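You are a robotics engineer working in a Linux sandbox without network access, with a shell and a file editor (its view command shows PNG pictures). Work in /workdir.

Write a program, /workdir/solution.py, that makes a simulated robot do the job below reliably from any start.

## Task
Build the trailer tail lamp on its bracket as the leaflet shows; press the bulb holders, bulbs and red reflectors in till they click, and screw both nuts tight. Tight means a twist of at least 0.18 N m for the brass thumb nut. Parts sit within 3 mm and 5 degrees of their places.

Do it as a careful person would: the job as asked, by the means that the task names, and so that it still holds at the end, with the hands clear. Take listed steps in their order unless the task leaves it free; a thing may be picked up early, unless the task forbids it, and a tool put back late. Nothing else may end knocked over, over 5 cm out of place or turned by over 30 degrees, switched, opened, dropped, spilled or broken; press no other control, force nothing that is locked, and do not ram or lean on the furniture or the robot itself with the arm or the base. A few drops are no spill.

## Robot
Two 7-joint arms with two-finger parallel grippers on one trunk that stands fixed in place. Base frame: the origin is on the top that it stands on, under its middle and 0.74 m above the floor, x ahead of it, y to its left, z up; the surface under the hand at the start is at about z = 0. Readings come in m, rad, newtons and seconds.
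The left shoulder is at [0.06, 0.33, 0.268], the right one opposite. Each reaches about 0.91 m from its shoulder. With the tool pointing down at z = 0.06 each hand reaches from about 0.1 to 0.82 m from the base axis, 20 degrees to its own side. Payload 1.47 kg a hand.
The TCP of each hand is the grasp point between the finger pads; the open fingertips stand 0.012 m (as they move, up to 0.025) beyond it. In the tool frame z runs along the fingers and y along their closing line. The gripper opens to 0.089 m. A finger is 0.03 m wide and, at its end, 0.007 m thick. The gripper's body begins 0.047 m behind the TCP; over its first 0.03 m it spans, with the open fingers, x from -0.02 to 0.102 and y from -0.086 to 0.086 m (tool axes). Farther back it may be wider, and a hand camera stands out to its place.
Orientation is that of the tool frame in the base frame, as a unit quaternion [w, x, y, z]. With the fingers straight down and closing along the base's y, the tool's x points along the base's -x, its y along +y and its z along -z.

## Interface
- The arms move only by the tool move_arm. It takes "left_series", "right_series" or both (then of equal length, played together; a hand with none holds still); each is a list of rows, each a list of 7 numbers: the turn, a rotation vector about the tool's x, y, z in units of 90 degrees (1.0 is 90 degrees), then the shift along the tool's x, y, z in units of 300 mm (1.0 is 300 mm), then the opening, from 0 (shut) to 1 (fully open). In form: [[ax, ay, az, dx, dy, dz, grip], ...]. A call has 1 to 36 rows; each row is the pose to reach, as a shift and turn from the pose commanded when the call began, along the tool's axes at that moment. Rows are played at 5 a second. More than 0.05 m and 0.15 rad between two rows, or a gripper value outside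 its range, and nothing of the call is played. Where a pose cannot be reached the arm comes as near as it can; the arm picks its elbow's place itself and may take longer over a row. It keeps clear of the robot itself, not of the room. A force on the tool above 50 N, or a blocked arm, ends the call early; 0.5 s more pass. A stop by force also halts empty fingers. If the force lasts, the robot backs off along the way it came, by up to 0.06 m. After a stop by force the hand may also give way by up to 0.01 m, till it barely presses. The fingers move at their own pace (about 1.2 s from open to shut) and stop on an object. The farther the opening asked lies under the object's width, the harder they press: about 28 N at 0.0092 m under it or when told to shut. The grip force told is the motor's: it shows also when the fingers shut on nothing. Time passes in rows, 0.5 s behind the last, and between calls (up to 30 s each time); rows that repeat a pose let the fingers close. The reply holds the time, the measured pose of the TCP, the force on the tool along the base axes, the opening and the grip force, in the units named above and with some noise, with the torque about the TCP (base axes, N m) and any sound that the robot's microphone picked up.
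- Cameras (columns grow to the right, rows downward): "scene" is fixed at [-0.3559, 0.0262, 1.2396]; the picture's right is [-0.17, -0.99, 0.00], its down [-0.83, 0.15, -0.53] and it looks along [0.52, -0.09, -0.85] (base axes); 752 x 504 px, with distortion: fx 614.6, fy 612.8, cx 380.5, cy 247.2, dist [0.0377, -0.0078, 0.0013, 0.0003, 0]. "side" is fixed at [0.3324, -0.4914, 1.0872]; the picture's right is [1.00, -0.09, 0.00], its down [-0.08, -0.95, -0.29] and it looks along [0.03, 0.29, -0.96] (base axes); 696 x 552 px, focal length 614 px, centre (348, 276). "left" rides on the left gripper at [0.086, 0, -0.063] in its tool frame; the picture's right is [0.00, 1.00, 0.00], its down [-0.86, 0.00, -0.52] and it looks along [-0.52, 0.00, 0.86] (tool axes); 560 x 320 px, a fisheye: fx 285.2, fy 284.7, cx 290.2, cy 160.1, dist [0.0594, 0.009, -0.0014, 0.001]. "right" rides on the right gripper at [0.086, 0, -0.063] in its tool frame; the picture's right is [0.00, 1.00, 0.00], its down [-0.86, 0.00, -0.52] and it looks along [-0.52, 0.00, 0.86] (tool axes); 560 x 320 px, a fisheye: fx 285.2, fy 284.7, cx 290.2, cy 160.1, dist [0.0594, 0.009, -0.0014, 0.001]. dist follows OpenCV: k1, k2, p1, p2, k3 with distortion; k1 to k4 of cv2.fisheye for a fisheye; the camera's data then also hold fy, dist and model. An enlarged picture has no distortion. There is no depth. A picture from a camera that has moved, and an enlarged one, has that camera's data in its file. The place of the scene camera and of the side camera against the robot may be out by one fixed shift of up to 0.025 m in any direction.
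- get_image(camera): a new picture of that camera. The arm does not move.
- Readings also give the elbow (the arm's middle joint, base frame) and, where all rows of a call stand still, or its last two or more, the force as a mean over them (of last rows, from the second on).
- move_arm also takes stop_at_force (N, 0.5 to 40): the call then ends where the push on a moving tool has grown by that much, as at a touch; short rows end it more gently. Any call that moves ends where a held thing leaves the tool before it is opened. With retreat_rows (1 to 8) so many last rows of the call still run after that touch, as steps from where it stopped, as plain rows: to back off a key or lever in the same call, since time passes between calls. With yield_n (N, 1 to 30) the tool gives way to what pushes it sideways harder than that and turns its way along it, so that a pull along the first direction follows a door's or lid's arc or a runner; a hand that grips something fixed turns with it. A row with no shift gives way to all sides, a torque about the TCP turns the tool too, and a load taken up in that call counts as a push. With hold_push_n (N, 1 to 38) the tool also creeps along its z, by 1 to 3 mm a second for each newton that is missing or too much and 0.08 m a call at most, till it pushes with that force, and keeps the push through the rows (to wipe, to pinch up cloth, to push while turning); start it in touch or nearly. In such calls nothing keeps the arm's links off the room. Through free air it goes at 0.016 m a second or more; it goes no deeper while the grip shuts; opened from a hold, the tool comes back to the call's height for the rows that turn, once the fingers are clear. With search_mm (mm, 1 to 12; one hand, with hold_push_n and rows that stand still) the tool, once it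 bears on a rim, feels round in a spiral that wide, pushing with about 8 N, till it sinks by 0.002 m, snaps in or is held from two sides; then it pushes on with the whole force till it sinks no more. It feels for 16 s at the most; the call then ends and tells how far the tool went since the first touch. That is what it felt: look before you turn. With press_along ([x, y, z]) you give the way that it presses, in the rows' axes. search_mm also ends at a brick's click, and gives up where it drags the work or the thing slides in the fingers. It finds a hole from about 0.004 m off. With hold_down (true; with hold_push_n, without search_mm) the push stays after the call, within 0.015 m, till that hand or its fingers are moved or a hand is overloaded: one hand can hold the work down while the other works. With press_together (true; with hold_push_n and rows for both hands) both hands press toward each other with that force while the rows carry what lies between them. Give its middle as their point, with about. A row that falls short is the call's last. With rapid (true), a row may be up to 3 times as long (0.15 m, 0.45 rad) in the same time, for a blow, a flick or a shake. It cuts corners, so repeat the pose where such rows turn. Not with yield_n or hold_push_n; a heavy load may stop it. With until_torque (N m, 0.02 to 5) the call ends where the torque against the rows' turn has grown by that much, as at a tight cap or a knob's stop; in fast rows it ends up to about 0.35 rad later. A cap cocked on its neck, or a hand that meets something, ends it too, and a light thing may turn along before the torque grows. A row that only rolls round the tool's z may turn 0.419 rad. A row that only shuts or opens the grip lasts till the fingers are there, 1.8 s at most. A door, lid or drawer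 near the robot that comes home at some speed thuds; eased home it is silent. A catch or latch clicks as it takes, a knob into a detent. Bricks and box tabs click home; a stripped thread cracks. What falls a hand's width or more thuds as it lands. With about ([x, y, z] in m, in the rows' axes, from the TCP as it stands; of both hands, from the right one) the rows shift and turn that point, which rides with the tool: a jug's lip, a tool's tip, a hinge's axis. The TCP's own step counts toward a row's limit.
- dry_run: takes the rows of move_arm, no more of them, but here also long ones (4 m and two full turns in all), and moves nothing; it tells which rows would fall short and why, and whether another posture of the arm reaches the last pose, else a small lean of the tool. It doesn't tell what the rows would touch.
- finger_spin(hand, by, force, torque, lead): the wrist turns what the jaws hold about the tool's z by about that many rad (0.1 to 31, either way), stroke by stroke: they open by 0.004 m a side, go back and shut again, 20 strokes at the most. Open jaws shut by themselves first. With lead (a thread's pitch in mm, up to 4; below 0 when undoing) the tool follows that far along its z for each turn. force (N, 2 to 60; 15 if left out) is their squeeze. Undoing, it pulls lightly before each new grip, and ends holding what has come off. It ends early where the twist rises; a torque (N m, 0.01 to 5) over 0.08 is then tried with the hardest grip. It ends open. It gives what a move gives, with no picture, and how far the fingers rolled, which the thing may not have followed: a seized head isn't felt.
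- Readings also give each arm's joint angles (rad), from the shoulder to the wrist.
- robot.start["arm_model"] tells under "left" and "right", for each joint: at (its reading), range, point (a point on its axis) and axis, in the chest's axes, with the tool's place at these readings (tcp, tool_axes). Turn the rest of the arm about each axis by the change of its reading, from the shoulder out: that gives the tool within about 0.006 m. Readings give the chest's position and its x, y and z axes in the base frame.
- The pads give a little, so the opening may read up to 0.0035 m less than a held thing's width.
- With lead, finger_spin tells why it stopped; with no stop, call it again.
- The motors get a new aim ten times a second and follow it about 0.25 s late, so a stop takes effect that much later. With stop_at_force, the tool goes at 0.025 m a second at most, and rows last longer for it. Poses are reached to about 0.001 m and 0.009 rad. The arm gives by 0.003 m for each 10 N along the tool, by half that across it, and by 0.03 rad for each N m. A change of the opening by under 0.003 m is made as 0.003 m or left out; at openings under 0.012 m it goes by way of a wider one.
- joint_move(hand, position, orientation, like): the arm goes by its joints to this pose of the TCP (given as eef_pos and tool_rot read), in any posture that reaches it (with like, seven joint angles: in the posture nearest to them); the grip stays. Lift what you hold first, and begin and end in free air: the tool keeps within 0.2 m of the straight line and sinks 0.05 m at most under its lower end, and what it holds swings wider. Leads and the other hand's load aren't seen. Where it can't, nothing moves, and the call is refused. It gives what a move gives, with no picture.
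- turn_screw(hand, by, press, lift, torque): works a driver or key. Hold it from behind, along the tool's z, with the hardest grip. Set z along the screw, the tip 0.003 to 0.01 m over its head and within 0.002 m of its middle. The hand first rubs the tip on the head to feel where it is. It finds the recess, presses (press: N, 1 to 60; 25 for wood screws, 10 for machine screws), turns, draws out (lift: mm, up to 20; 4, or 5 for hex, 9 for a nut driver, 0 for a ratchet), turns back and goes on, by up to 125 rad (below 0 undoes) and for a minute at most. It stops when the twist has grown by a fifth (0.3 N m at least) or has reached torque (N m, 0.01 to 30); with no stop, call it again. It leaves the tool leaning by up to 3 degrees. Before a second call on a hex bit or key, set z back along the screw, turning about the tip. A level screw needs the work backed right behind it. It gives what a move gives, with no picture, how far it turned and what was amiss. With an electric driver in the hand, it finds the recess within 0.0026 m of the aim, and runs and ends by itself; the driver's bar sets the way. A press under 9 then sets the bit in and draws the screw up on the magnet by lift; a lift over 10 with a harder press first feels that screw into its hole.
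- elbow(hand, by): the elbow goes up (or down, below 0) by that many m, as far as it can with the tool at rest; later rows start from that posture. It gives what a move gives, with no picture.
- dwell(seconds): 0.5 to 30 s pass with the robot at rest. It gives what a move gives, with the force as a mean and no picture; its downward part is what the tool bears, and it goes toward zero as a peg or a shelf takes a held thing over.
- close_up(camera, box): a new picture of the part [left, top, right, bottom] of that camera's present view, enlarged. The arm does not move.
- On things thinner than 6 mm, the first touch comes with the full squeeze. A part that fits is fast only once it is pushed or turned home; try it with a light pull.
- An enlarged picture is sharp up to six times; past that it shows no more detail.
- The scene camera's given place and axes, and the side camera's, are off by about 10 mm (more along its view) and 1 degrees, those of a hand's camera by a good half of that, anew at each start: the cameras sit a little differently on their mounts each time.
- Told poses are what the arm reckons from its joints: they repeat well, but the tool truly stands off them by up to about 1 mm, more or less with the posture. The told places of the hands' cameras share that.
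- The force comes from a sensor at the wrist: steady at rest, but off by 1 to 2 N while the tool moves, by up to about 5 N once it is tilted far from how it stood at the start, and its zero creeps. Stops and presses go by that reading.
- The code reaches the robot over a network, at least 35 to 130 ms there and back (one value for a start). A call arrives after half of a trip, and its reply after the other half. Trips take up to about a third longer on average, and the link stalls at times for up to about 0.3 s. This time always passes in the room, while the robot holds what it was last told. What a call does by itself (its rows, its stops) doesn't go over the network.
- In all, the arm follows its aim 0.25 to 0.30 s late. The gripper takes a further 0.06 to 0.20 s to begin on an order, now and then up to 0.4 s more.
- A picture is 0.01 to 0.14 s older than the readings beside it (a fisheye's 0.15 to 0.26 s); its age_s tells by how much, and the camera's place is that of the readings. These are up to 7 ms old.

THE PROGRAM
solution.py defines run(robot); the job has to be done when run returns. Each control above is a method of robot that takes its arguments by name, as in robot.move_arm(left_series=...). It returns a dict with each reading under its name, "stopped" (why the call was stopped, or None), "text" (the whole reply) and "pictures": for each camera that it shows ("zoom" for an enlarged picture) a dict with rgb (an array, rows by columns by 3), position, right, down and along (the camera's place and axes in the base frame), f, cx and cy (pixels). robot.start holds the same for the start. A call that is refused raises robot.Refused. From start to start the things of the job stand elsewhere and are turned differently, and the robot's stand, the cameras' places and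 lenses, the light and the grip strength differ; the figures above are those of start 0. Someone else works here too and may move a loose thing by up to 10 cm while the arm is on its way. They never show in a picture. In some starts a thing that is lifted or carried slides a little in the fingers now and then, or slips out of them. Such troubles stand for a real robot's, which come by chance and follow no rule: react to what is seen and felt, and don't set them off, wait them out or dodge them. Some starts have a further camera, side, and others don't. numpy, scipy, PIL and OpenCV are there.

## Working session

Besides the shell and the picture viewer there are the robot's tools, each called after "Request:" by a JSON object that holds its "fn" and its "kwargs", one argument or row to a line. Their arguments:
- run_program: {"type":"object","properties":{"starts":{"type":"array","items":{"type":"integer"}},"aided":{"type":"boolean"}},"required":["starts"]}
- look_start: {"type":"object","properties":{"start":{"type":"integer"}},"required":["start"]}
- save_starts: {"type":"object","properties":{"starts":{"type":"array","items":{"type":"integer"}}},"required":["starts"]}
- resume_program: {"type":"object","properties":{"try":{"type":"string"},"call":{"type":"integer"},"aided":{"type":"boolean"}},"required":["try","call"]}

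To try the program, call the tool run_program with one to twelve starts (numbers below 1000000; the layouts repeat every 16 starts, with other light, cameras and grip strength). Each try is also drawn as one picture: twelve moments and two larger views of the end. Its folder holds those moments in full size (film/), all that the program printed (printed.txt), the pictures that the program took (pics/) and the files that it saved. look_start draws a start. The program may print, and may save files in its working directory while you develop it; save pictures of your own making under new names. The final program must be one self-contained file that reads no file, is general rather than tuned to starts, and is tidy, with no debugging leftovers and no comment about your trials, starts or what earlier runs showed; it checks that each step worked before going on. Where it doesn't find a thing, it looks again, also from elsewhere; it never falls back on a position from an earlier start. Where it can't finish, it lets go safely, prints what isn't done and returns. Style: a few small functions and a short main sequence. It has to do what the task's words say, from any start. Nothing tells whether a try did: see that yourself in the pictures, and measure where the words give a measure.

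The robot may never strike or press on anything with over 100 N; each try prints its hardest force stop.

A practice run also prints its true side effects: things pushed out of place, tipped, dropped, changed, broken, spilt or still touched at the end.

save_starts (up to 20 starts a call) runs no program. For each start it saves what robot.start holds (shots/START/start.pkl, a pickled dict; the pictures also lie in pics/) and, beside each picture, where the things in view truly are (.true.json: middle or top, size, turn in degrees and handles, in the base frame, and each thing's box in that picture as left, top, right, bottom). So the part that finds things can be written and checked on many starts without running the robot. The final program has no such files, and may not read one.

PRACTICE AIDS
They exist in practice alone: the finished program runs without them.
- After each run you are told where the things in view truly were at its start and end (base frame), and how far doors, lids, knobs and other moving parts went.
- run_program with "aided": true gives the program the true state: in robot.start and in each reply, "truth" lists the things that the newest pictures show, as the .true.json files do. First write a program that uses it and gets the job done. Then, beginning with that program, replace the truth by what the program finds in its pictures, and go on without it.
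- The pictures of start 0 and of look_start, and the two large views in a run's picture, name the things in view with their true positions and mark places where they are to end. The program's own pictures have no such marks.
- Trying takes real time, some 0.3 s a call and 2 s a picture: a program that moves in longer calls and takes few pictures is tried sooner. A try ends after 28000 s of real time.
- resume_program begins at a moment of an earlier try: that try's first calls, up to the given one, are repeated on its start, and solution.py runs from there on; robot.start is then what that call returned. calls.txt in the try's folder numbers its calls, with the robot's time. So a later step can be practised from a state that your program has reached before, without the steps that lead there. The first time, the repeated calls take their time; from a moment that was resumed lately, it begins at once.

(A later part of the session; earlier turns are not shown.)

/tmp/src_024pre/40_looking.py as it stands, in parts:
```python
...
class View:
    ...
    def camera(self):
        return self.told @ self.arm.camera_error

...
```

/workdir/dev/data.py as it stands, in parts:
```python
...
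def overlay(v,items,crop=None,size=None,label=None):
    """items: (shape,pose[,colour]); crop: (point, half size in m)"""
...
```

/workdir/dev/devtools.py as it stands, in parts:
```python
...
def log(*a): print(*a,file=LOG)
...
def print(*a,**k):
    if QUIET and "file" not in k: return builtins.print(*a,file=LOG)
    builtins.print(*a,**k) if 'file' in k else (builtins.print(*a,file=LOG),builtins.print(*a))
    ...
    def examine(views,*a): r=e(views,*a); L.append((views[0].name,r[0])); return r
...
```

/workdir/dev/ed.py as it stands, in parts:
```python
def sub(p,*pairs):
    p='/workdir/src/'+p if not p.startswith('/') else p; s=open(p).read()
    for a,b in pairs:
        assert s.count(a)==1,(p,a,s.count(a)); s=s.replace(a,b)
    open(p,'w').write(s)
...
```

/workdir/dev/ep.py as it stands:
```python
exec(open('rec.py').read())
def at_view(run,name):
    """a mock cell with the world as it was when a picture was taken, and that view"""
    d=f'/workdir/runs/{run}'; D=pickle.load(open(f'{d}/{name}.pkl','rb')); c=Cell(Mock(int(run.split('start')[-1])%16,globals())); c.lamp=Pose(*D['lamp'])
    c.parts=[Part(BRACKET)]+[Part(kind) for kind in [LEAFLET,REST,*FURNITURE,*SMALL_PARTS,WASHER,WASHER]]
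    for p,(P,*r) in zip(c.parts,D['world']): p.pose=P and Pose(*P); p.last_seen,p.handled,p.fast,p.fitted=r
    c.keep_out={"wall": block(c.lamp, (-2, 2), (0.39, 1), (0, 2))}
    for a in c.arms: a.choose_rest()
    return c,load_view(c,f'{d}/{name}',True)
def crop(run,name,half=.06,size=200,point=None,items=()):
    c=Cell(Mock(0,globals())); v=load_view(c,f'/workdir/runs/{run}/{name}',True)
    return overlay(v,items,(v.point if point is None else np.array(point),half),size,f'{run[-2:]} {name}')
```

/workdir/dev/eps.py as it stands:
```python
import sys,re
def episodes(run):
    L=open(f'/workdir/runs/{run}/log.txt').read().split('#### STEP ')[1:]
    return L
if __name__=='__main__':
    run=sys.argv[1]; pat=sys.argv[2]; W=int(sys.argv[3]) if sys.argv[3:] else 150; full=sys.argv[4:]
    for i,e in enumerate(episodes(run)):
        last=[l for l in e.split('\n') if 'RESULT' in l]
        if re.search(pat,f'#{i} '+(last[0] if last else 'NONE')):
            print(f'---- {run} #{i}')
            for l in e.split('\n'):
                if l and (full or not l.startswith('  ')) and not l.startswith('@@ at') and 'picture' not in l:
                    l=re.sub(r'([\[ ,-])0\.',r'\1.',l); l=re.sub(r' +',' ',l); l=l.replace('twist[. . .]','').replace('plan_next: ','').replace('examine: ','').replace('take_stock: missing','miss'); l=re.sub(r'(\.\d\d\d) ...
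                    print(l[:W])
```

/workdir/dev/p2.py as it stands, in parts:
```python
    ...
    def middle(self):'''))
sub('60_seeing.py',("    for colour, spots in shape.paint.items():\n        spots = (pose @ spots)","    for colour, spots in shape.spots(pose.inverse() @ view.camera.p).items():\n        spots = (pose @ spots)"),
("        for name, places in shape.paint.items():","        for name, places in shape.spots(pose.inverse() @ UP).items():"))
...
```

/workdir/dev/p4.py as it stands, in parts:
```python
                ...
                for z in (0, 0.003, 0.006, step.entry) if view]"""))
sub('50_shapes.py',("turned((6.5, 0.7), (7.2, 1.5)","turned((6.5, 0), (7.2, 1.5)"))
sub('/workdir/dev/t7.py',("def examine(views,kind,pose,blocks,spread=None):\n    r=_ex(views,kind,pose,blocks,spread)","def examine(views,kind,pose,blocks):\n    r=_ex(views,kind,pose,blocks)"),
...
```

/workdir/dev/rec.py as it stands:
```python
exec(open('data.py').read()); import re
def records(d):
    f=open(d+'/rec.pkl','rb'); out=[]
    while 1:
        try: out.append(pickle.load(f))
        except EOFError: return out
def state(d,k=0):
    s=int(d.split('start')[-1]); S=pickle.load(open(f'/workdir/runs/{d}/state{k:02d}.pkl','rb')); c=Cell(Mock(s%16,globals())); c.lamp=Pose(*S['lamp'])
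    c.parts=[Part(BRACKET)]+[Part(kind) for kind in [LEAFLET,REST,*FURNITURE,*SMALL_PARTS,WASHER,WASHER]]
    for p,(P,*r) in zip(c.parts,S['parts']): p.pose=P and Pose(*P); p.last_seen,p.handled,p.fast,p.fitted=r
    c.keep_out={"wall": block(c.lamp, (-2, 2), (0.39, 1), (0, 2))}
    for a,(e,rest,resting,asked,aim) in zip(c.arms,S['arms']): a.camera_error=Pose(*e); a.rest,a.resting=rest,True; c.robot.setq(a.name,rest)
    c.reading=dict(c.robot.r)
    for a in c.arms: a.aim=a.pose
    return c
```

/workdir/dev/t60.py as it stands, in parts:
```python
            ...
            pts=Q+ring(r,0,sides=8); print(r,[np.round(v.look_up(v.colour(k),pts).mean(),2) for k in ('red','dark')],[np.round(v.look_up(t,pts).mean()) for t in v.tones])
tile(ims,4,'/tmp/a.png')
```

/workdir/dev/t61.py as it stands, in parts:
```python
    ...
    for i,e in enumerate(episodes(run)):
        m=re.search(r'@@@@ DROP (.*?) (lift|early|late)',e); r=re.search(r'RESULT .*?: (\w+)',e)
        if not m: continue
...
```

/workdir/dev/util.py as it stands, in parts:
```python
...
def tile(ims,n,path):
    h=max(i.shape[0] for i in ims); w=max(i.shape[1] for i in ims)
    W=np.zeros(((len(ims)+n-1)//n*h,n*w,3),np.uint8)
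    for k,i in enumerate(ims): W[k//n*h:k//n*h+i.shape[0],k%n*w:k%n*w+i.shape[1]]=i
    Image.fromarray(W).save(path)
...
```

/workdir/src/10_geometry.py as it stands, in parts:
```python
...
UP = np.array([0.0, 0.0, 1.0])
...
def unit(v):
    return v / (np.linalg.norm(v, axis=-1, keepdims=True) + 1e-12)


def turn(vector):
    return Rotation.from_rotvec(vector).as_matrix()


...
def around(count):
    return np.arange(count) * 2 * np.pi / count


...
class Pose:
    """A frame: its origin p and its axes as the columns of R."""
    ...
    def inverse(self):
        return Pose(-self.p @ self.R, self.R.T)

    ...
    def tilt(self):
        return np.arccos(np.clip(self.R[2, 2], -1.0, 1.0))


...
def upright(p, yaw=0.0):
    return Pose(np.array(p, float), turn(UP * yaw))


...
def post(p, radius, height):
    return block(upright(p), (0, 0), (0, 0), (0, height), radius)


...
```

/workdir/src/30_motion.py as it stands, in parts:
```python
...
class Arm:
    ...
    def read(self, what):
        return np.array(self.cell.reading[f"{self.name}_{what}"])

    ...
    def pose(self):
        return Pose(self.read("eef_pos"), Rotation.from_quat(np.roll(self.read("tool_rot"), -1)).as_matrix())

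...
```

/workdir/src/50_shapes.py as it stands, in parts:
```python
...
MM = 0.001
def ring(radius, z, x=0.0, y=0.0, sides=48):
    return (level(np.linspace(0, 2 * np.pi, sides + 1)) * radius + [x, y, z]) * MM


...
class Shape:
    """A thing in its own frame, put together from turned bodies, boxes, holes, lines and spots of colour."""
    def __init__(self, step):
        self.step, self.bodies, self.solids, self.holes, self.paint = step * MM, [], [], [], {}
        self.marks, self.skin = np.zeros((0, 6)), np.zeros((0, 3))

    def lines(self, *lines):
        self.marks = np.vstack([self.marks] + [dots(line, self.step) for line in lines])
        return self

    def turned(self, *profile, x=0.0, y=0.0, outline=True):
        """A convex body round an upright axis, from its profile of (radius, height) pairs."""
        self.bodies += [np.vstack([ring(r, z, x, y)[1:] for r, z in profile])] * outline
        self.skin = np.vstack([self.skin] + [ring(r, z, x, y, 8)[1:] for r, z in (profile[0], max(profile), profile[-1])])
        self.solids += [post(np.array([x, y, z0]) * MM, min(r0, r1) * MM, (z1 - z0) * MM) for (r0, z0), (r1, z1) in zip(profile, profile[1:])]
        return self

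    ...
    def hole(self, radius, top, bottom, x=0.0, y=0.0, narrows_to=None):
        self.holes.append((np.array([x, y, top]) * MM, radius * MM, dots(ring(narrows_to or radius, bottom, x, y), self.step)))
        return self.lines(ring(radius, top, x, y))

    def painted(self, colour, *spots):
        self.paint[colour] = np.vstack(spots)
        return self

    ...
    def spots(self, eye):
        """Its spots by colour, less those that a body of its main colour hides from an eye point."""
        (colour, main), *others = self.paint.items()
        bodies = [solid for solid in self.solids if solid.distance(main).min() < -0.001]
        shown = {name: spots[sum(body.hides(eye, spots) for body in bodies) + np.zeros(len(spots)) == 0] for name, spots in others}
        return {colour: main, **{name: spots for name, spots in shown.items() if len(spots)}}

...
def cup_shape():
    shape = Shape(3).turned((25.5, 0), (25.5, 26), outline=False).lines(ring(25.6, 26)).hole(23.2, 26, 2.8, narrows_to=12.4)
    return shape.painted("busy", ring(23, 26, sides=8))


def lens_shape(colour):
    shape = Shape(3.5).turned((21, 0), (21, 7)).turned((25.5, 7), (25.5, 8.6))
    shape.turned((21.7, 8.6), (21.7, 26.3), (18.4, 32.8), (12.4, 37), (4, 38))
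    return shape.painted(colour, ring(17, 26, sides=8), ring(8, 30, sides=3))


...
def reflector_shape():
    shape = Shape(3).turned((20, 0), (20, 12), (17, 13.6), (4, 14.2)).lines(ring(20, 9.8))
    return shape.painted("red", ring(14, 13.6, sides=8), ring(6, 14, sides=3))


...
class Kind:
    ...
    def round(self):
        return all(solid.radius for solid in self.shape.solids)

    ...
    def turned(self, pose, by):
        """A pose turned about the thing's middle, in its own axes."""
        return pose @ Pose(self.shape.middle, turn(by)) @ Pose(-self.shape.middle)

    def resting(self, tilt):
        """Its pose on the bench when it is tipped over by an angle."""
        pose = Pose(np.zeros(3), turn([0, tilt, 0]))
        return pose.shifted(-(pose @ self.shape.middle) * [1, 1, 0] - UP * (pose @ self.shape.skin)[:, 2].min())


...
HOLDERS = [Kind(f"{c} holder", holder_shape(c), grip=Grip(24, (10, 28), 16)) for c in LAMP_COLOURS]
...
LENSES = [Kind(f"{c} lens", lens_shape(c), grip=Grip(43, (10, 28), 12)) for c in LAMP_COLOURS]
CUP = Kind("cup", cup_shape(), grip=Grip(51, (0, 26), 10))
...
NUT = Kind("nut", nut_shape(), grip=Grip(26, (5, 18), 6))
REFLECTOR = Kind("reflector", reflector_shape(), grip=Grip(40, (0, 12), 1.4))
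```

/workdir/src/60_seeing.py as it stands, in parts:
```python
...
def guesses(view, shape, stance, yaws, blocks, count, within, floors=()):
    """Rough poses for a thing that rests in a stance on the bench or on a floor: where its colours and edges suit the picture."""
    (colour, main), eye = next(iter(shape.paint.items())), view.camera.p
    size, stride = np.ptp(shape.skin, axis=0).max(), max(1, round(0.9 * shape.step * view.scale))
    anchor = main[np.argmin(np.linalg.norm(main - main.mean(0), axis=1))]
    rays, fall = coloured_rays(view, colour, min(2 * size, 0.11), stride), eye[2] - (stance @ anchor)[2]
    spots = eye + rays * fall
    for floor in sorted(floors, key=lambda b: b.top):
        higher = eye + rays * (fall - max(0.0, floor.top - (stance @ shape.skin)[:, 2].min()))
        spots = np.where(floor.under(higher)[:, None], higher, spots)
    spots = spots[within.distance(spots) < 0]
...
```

```bash
cd /workdir/dev; export OMP_NUM_THREADS=1 OPENBLAS_NUM_THREADS=1; cat > t62.py <<'E'
exec(open('ep.py').read())
from eps import episodes
ims=[]
for a in sys.argv[3:]:
    s,i=a.split('#'); run=sys.argv[1]+'_start'+s; e=episodes(run)[int(i)]; e=e[e.index('@@@@ DROP'):]
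    names=list(dict.fromkeys(re.findall(r'examine: (v\d+)',e)))[:int(sys.argv[2])]
    print(a,names)
    for n in names: ims.append(crop(run,n,.05,210))
    ims+=[ims[0]*0]*(int(sys.argv[2])-len(names))
tile(ims,int(sys.argv[2])*(2 if int(sys.argv[2])<5 else 1),'/tmp/a.png')
E
timeout 300 python3 -u t62.py 024 4 83#18 84#19 88#3 88#11 89#15 89#17
```

```text
83#18 ['v0840', 'v0861', 'v0881', 'v0904']
84#19 ['v0779', 'v0794', 'v0798', 'v0813']
88#3 ['v0276', 'v0286', 'v0304', 'v0317']
88#11 ['v0646', 'v0653', 'v0658', 'v0663']
89#15 ['v0694', 'v0701', 'v0732']
89#17 ['v0835', 'v0849', 'v0853', 'v0890']
```

View /tmp/a.png

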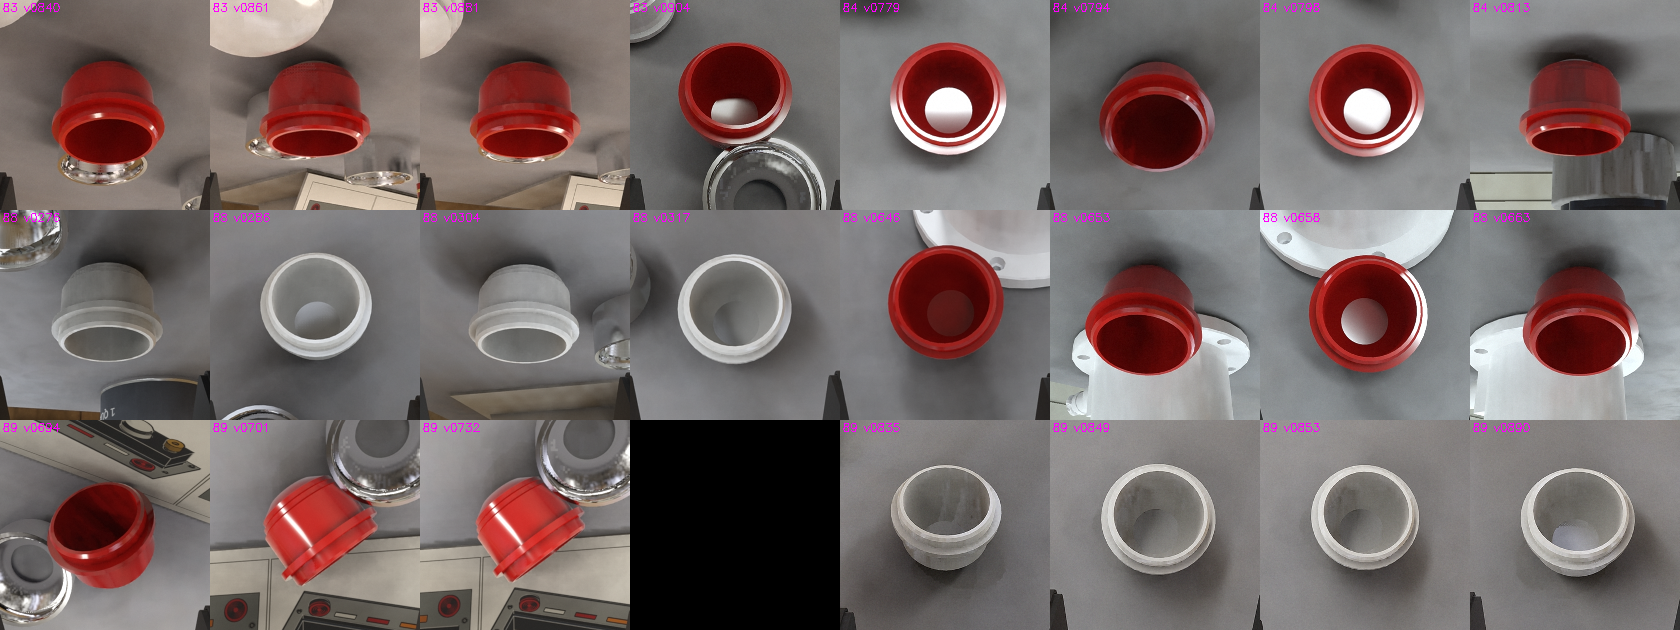

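```bash
cd /workdir/dev; export OMP_NUM_THREADS=1 OPENBLAS_NUM_THREADS=1; cp -r /workdir/src /tmp/src_025pre; cat > ed1.py <<'E'
exec(open('ed.py').read())
sub('50_shapes.py',
("self.step, self.bodies, self.solids, self.holes, self.paint = step * MM, [], [], [], {}","self.step, self.bodies, self.solids, self.holes, self.paint, self.under_paint = step * MM, [], [], [], {}, {}"),
('''    def painted(self, colour, *spots):
        self.paint[colour] = np.vstack(spots)
''','''    def painted(self, colour, *spots, underneath=False):
        (self.under_paint if underneath else self.paint)[colour] = np.vstack(spots)
'''),
("(colour, main), *others = self.paint.items()","(colour, main), *others = (self.under_paint if self.under_paint and eye[2] < 0 else self.paint).items()"),
('''.hole(23.2, 26, 2.8, narrows_to=12.4)
    return shape.painted("busy", ring(23, 26, sides=8))''','''.hole(23.2, 26, 2.8, narrows_to=12.4)
    return shape.lines(ring(25, 0), ring(12.4, 0)).painted("busy", ring(23, 26, sides=8))'''),
("Shape(3.5).turned((21, 0), (21, 7))","Shape(3.5).turned((21, 0), (21, 7)).lines(ring(19.3, 0))"),
('''(4, 14.2)).lines(ring(20, 9.8))
''','''(4, 14.2)).lines(ring(20, 9.8), ring(8.3, 0))
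    shape.painted("red", ring(5.5, 0, sides=4), underneath=True).painted("plain", ring(14, 0, sides=8), underneath=True)
'''))
sub('60_seeing.py',("(colour, main), eye = next(iter(shape.paint.items())), view.camera.p","(colour, main), eye = next(iter(shape.spots(stance.inverse() @ UP).items())), view.camera.p"))
E
cat ed.py; python3 ed1.py; cat > t63.py <<'E'
exec(open('ep.py').read())
ims=[]
for run,n in [('84','v0779'),('84','v0794'),('88','v0276'),('88','v0286'),('89','v0835'),('83','v0840'),('88','v0658'),('89','v0701')]:
    c,v=at_view('024_start'+run,n); best=None
    kind=LENSES[2 if (run,n) in [('88','v0276'),('88','v0286'),('89','v0835')] else 1]
    st=[(kind.resting(np.pi),(0,))] if n!='v0701' else [(kind.resting(1.77),around(24))]
    found=[examine([v],kind,p,[],height=.0002) for s,y in st for p in guesses(v,kind.shape,s,y,[],4,post(v.point*[1,1,0]-UP,.03,2))]
    if not found: print(run,n,'none'); continue
    s,p=max(found,key=lambda f:f[0]); print(run,n,round(s,2),p.p,p.tilt)
    ims.append(overlay(v,[(kind.shape,p)],(p@kind.shape.middle,.036),400,n))
tile(ims,4,'/tmp/a.png')
E
timeout 200 python3 -u t63.py
```

```text
def sub(p,*pairs):
    p='/workdir/src/'+p if not p.startswith('/') else p; s=open(p).read()
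    for a,b in pairs:
        assert s.count(a)==1,(p,a,s.count(a)); s=s.replace(a,b)
    open(p,'w').write(s)
def between(p,a,b,new):
    p='/workdir/src/'+p; s=open(p).read(); i=s.index(a); j=s.index(b,i) if b else len(s); open(p,'w').write(s[:i]+new+s[j:])
84 v0779 0.75 [0.138  0.0284 0.0384] 3.1415925853040942
84 v0794 0.82 [0.138  0.028  0.0384] 3.141592653589793
88 v0276 0.24 [ 0.5986 -0.4338  0.0381] 3.141592653589793
88 v0286 0.74 [ 0.5928 -0.411   0.0383] 3.141592638688632
89 v0835 0.65 [ 0.515  -0.4208  0.0385] 3.141592638688632
83 v0840 0.8 [ 0.2152 -0.1066  0.0383] 3.141592653589793
88 v0658 0.71 [ 0.122  -0.2542  0.0381] 3.141592638688632
89 v0701 0.6 [ 0.4768 -0.0723  0.0268] 2.008040500353358
```

View /tmp/a.png

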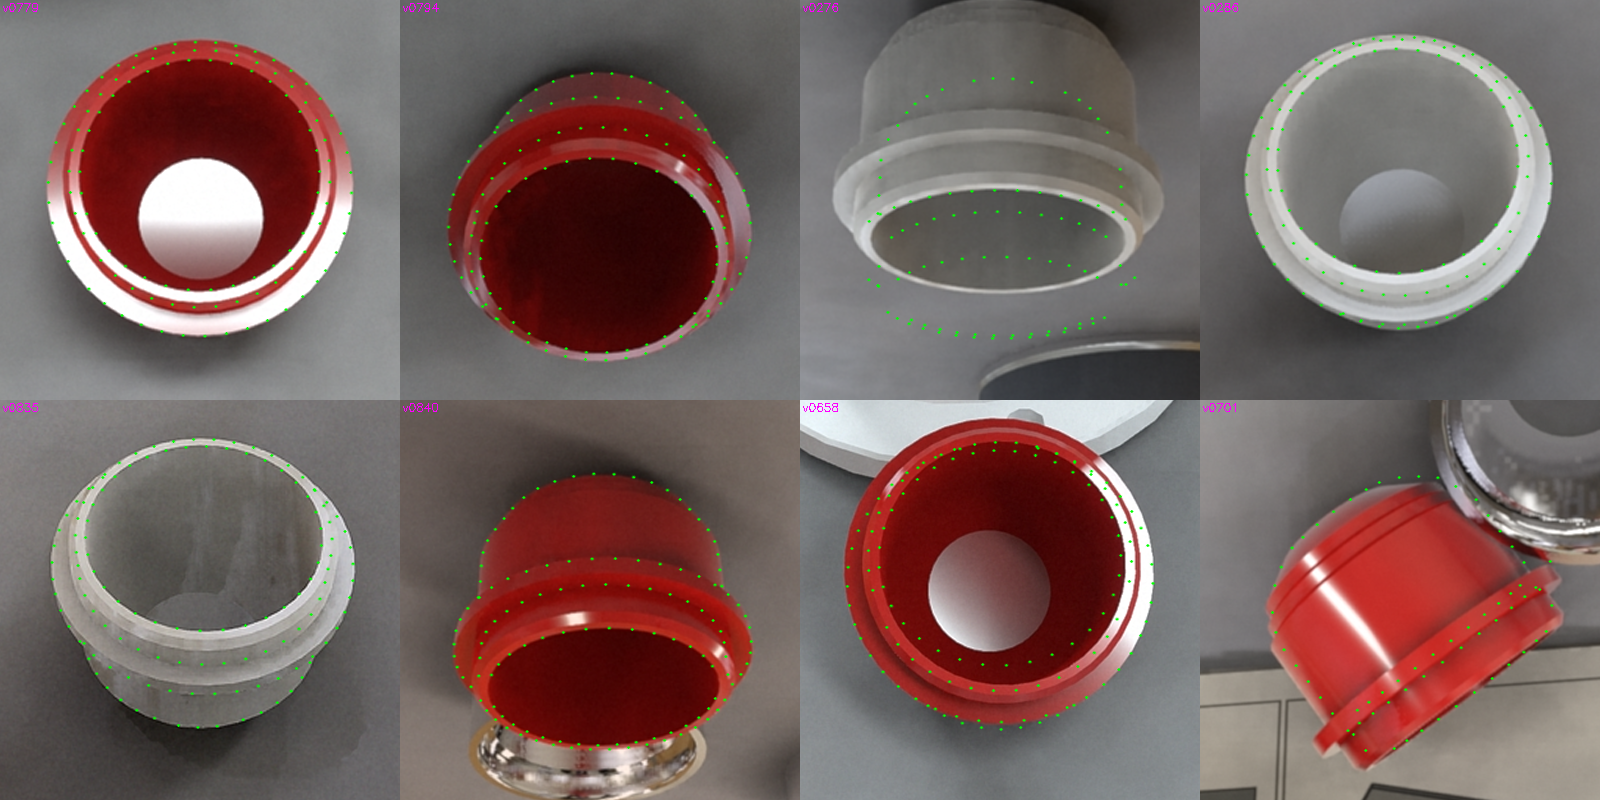

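```bash
cd /workdir/dev; export OMP_NUM_THREADS=1 OPENBLAS_NUM_THREADS=1; cat > ed2.py <<'E'
exec(open('ed.py').read())
sub('50_shapes.py',
("    return shape.painted(colour, ring(17, 26, sides=8), ring(8, 30, sides=3))","    return shape.painted(colour, ring(17, 26, sides=8), ring(8, 30, sides=3)).painted(colour, ring(22.5, 4, sides=12), underneath=True)"))
E
python3 ed2.py; cat > t64.py <<'E'
exec(open('ep.py').read())
import collections
KINDS={k.name:k for k in [*HOLDERS,*LENSES,CUP,NUT,REFLECTOR]}
want=sys.argv[1].split(',')
T=collections.defaultdict(list)
for d in sorted(glob.glob('/workdir/runs/02[34]_start*'))[::-1]:
    run=d.split('/')[-1]; seen=set()
    for m in re.finditer(r'examine: (v\d+) ([a-z ]+) (\d\.\d+) .*?-> \[(.*?)\] yaw\S+ tilt(\S+)',open(d+'/log.txt').read()):
        n,k,p,t=m[1],m[2],np.array(m[4].split(),float),float(m[5]); g=k.split()[-1]
        if k not in KINDS or g not in want or n in seen or not os.path.exists(f'{d}/{n}.pkl') or float(m[3])<.44 or not(t<.05 and p[2]<.003 or t>3.1): continue
        if len([x for x in T[g] if x[0]==run])>=int(sys.argv[2]): continue
        seen.add(n); c,v=at_view(run,n); kind=KINDS[k]; pose=Pose(p,turn([0,t,0])); mid=pose@kind.shape.middle
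        r=[examine([v],kind,upright(mid*[1,1,0])@kind.resting(a),[],height=.0002)[0] for a in (0,np.pi)]
        T[g].append((run,n,k[0],*r,np.arccos(unit(v.camera.p-mid)[2])))
for g,L in T.items():
    print(g,' '.join(f'{r[-2:]}{n[1:]}{k}:{100*u:.0f}/{100*i:.0f}@{s:.1f}' for r,n,k,u,i,s in L))
E
(timeout 500 python3 -u t64.py lens 12 > /tmp/o1 2>&1 & timeout 500 python3 -u t64.py cup,reflector,nut,holder 2 > /tmp/o2 2>&1; wait); cat /tmp/o1 /tmp/o2
```

```text
Traceback (most recent call last):
  File "/workdir/dev/t64.py", line 12, in <module>
    seen.add(n); c,v=at_view(run,n); kind=KINDS[k]; pose=Pose(p,turn([0,t,0])); mid=pose@kind.shape.middle
                     ~~~~~~~^^^^^^^
  File "<string>", line 6, in at_view
KeyError: 'world'
Traceback (most recent call last):
  File "/workdir/dev/t64.py", line 12, in <module>
    seen.add(n); c,v=at_view(run,n); kind=KINDS[k]; pose=Pose(p,turn([0,t,0])); mid=pose@kind.shape.middle
                     ~~~~~~~^^^^^^^
  File "<string>", line 6, in at_view
KeyError: 'world'
```

```bash
cd /workdir/dev; export OMP_NUM_THREADS=1 OPENBLAS_NUM_THREADS=1; sed -i "s/seen.add(n); c,v=at_view(run,n);/seen.add(n); v=load_view(C,f'{d}\/{n}',True);/; s/^want=/C=Cell(Mock(0,globals())); want=/" t64.py
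(timeout 500 python3 -u t64.py lens 12 > /tmp/o1 2>&1 & timeout 500 python3 -u t64.py cup,reflector,nut,holder 2 > /tmp/o2 2>&1; wait); cat /tmp/o1 /tmp/o2
```

```text
lens 890437o:92/39@0.3 890674r:83/24@0.6 890820w:84/53@0.5 890890w:28/91@0.4 890910w:17/86@0.4 890926w:24/63@1.1 890956w:33/87@1.1 880261w:93/57@0.5 880304w:21/90@1.1 880317w:31/88@0.3 880341w:30/86@0.3 880368o:59/34@1.2 880625r:80/13@0.6 880646r:79/66@0.5 880653r:21/43@1.1 880658r:73/67@0.5 880663r:20/44@1.1 880668r:74/66@0.5 880673r:18/41@1.1 840138r:40/32@1.0 840603w:89/46@0.5 840624o:87/29@0.6 840760r:84/31@0.5 840779r:73/85@0.2 840794r:62/82@0.6 840798r:82/96@0.2 840813r:28/84@1.1 840831r:76/89@0.3 840845r:61/86@0.5 840850r:64/88@0.5 840865r:61/80@0.6 830154w:92/35@0.7 830175w:90/33@0.5 830565o:89/30@0.5 830823r:84/18@0.5 830840r:31/79@0.9 830861r:33/83@1.2 830881r:36/84@1.1 830904r:52/87@0.4 830919r:70/93@0.2 830934r:70/93@0.2 830951r:64/86@0.5 830964r:21/71@1.1 810320r:60/22@1.1 810340o:82/25@0.7 810644w:94/57@0.3 810661w:82/30@0.6 800079o:81/29@0.6 800324r:81/25@0.5 790427o:88/16@0.7 790446r:80/28@0.7 790475w:92/55@0.4 790504w:83/52@0.5 780462o:93/46@0.4 780485r:89/20@0.5 780503w:85/37@0.5 770480o:85/46@0.5 770501r:88/25@0.5 770524w:96/57@0.3 750464o:81/16@1.0 750486r:83/18@0.7 750508w:84/28@0.7 740452o:91/40@0.4 740482r:81/32@0.5 740500w:84/40@0.5 730429o:94/47@0.3 730460r:86/28@0.5 730480w:90/38@0.5 700669o:84/17@0.7 700702r:72/16@0.9 700731w:83/41@0.7 640495o:88/32@0.5 640516r:79/25@0.5 640535w:92/54@0.5
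nut 890125n:78/25@0.5 890168n:61/13@0.5 880236n:75/26@0.5 880687n:79/26@0.5 840131n:46/40@1.0 840183n:80/28@0.5 830307n:81/34@0.5 830615n:80/29@0.5 810148n:81/31@0.5 810163n:61/78@0.5 790585n:81/28@0.5 790628n:76/25@0.5 780584n:77/23@0.5 780627n:89/30@0.5 770606n:79/28@0.5 770647n:80/25@0.5 750603n:72/19@0.5 750647n:83/34@0.2 740582n:82/34@0.5 740635n:82/26@0.5 730562n:82/20@0.5 700839n:71/32@0.4 700889n:71/24@0.7 640621n:80/30@0.5 640672n:67/32@0.8
holder 890189r:77/45@0.5 890202r:78/38@0.7 880158w:80/24@0.5 880217w:85/33@0.5 840281o:86/31@0.7 840673w:81/20@0.5 830079r:80/35@0.5 830131r:80/43@0.5 810288o:80/34@0.6 810929w:80/32@0.5 800105w:81/26@0.8 790096o:83/41@0.5 790133r:82/36@0.5 780101o:80/25@1.0 780141r:81/40@0.5 770093o:81/33@0.5 770137r:79/41@0.5 750102o:85/34@0.5 750135r:83/39@0.5 740092o:77/40@0.5 740109o:75/41@0.5 730092o:81/39@0.5 730129r:81/26@0.5 700110o:77/41@0.5 700123o:75/36@0.5 640096o:78/23@1.0 640129r:83/34@0.5
reflector 890253r:78/30@0.5 890994r:87/30@0.6 880823r:78/21@0.5 880828r:87/22@0.4 840203r:73/17@0.7 840221r:96/20@0.4 830235r:78/22@0.5 830331r:79/22@0.5 810087r:81/23@0.5 810101r:75/22@0.5 790667r:80/31@0.5 790703r:69/26@0.9 780670r:77/28@0.5 780706r:81/40@0.5 770690r:73/18@0.7 770731r:79/37@0.5 750685r:77/30@0.5 750722r:79/38@0.5 740700r:81/22@0.5 740732r:78/31@0.5 640714r:95/21@0.5 640746r:77/30@0.5
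cup 890348c:82/57@0.5 890374c:75/55@0.8 880335c:84/70@1.2 880375c:77/44@1.1 840075c:79/47@0.5 840106c:60/48@1.0 830359c:76/57@0.5 830385c:83/61@0.5 810189c:83/47@0.6 810484c:78/64@0.6 800192c:81/50@0.5 800378c:81/54@0.5 790200c:77/63@0.5 790219c:83/70@0.5 780215c:78/53@0.5 780238c:79/51@0.4 770216c:83/67@0.5 770242c:83/59@0.5 750203c:79/50@0.5 750226c:80/50@0.3 740225c:83/70@0.5 740242c:79/59@0.5 730203c:71/50@0.5 730221c:74/45@0.5 700380c:84/49@0.5 700405c:77/55@0.5 640247c:87/57@0.5 640267c:82/54@0.5
```

```bash
cd /workdir/dev; export OMP_NUM_THREADS=1 OPENBLAS_NUM_THREADS=1; cat > t65.py <<'E'
exec(open('ep.py').read())
from eps import episodes
ims=[]
for a in sys.argv[2:]:
    s,i=a.split('#'); run=sys.argv[1]+'_start'+s; e=episodes(run)[int(i)]; e=e[e.index('@@@@ DROP'):]
    at=re.findall(r'@@ at (.*)',e); names=re.findall(r'picture.*?(v\d{4})|(v\d{4}).*?picture',e); names=[a or b for a,b in names]
    print(a,e.split('\n')[0][10:],'| at',at[-1:] ,names[-3:],re.findall('RESULT.*',e))
    P=np.array(re.findall(r'\[(.*?)\]',at[-1])[-1].split(),float)
    ims.append(crop(run,names[-1],.08,330,point=P))
tile(ims,5,'/tmp/a.png')
E
grep -m2 picture /workdir/runs/024_start84/log.txt; timeout 300 python3 -u t65.py 024 84#6 89#2 81#1 81#2 81#6 84#1 81#15 83#17 88#13 89#15
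```

```text
  picture v0005
  picture v0007
84#6 orange holder early from [0.2392 0.3237 0.0604] | at ['[0.286  0.2964 0.0191] yaw2.724 tilt1.661 [0.2988 0.2908 0.0178]'] ['v0297', 'v0300'] ['RESULT orange holder: STUCK no arm can take the orange holder from where it lies in 40s']
89#2 red holder early from [0.543  0.2749 0.06  ] | at ['[0.5924 0.1841 0.0153] yaw2.517 tilt1.542 [0.581  0.1923 0.0158]'] ['v0217'] ['RESULT red holder: STUCK no arm can take the red holder from where it lies in 44s']
81#1 nut early from [0.2692 0.0896 0.0606] | at ['[0.278  0.1141 0.0182] yaw-0.000 tilt3.142 [0.278  0.1141 0.0092]'] ['v0159', 'v0163'] ['RESULT nut: STUCK no arm can take the nut from where it lies in 37s']
81#2 nut early from [ 0.3333 -0.2306  0.0602] | at ['[ 0.2978 -0.21    0.0195] yaw3.142 tilt3.142 [ 0.2978 -0.21    0.0105]'] ['v0185'] ['RESULT nut: STUCK no arm can take the nut from where it lies in 40s']
81#6 washer early from [0.0904 0.0663 0.0783] | at ['[ 0.1469 -0.0003  0.0165] yaw0.000 tilt0.000 [ 0.1469 -0.0003  0.018 ]'] ['v0275', 'v0278', 'v0281'] ['RESULT gone: STUCK the washer is nowhere to be seen in 99s']
84#1 washer early from [0.2505 0.559  0.0777] | at ['[0.2965 0.4934 0.018 ] yaw0.000 tilt0.000 [0.2965 0.4934 0.0195]'] ['v0157'] ['RESULT washer: STUCK no arm can take the washer from where it lies in 28s']
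81#15 washer early from [0.0952 0.1173 0.0775] | at ['[0.0982 0.0901 0.006 ] yaw-0.000 tilt0.000 [0.0982 0.0901 0.0075]'] ['v0782', 'v0791', 'v0795'] ['RESULT washer: LOOP in 311s']
83#17 washer early from [0.5725 0.5014 0.0781] | at ['[0.5418 0.4663 0.0169] yaw-0.000 tilt0.000 [0.5418 0.4663 0.0184]'] ['v0802', 'v0806', 'v0814'] ['RESULT washer: OK in 138s']
88#13 washer early from [0.2501 0.2595 0.0778] | at ['[0.2479 0.2931 0.0177] yaw-0.000 tilt0.000 [0.2479 0.2931 0.0192]'] ['v0798', 'v0802', 'v0813'] ['RESULT washer: OK in 188s']
89#15 red lens early from [ 0.4142 -0.1662  0.0599] | at ['[ 0.4637 -0.0834  0.0049] yaw0.000 tilt0.000 [ 0.4637 -0.0834  0.0239]'] ['v0753', 'v0756', 'v0759'] ['RESULT gone: STUCK the red lens is nowhere to be seen in 175s']
```

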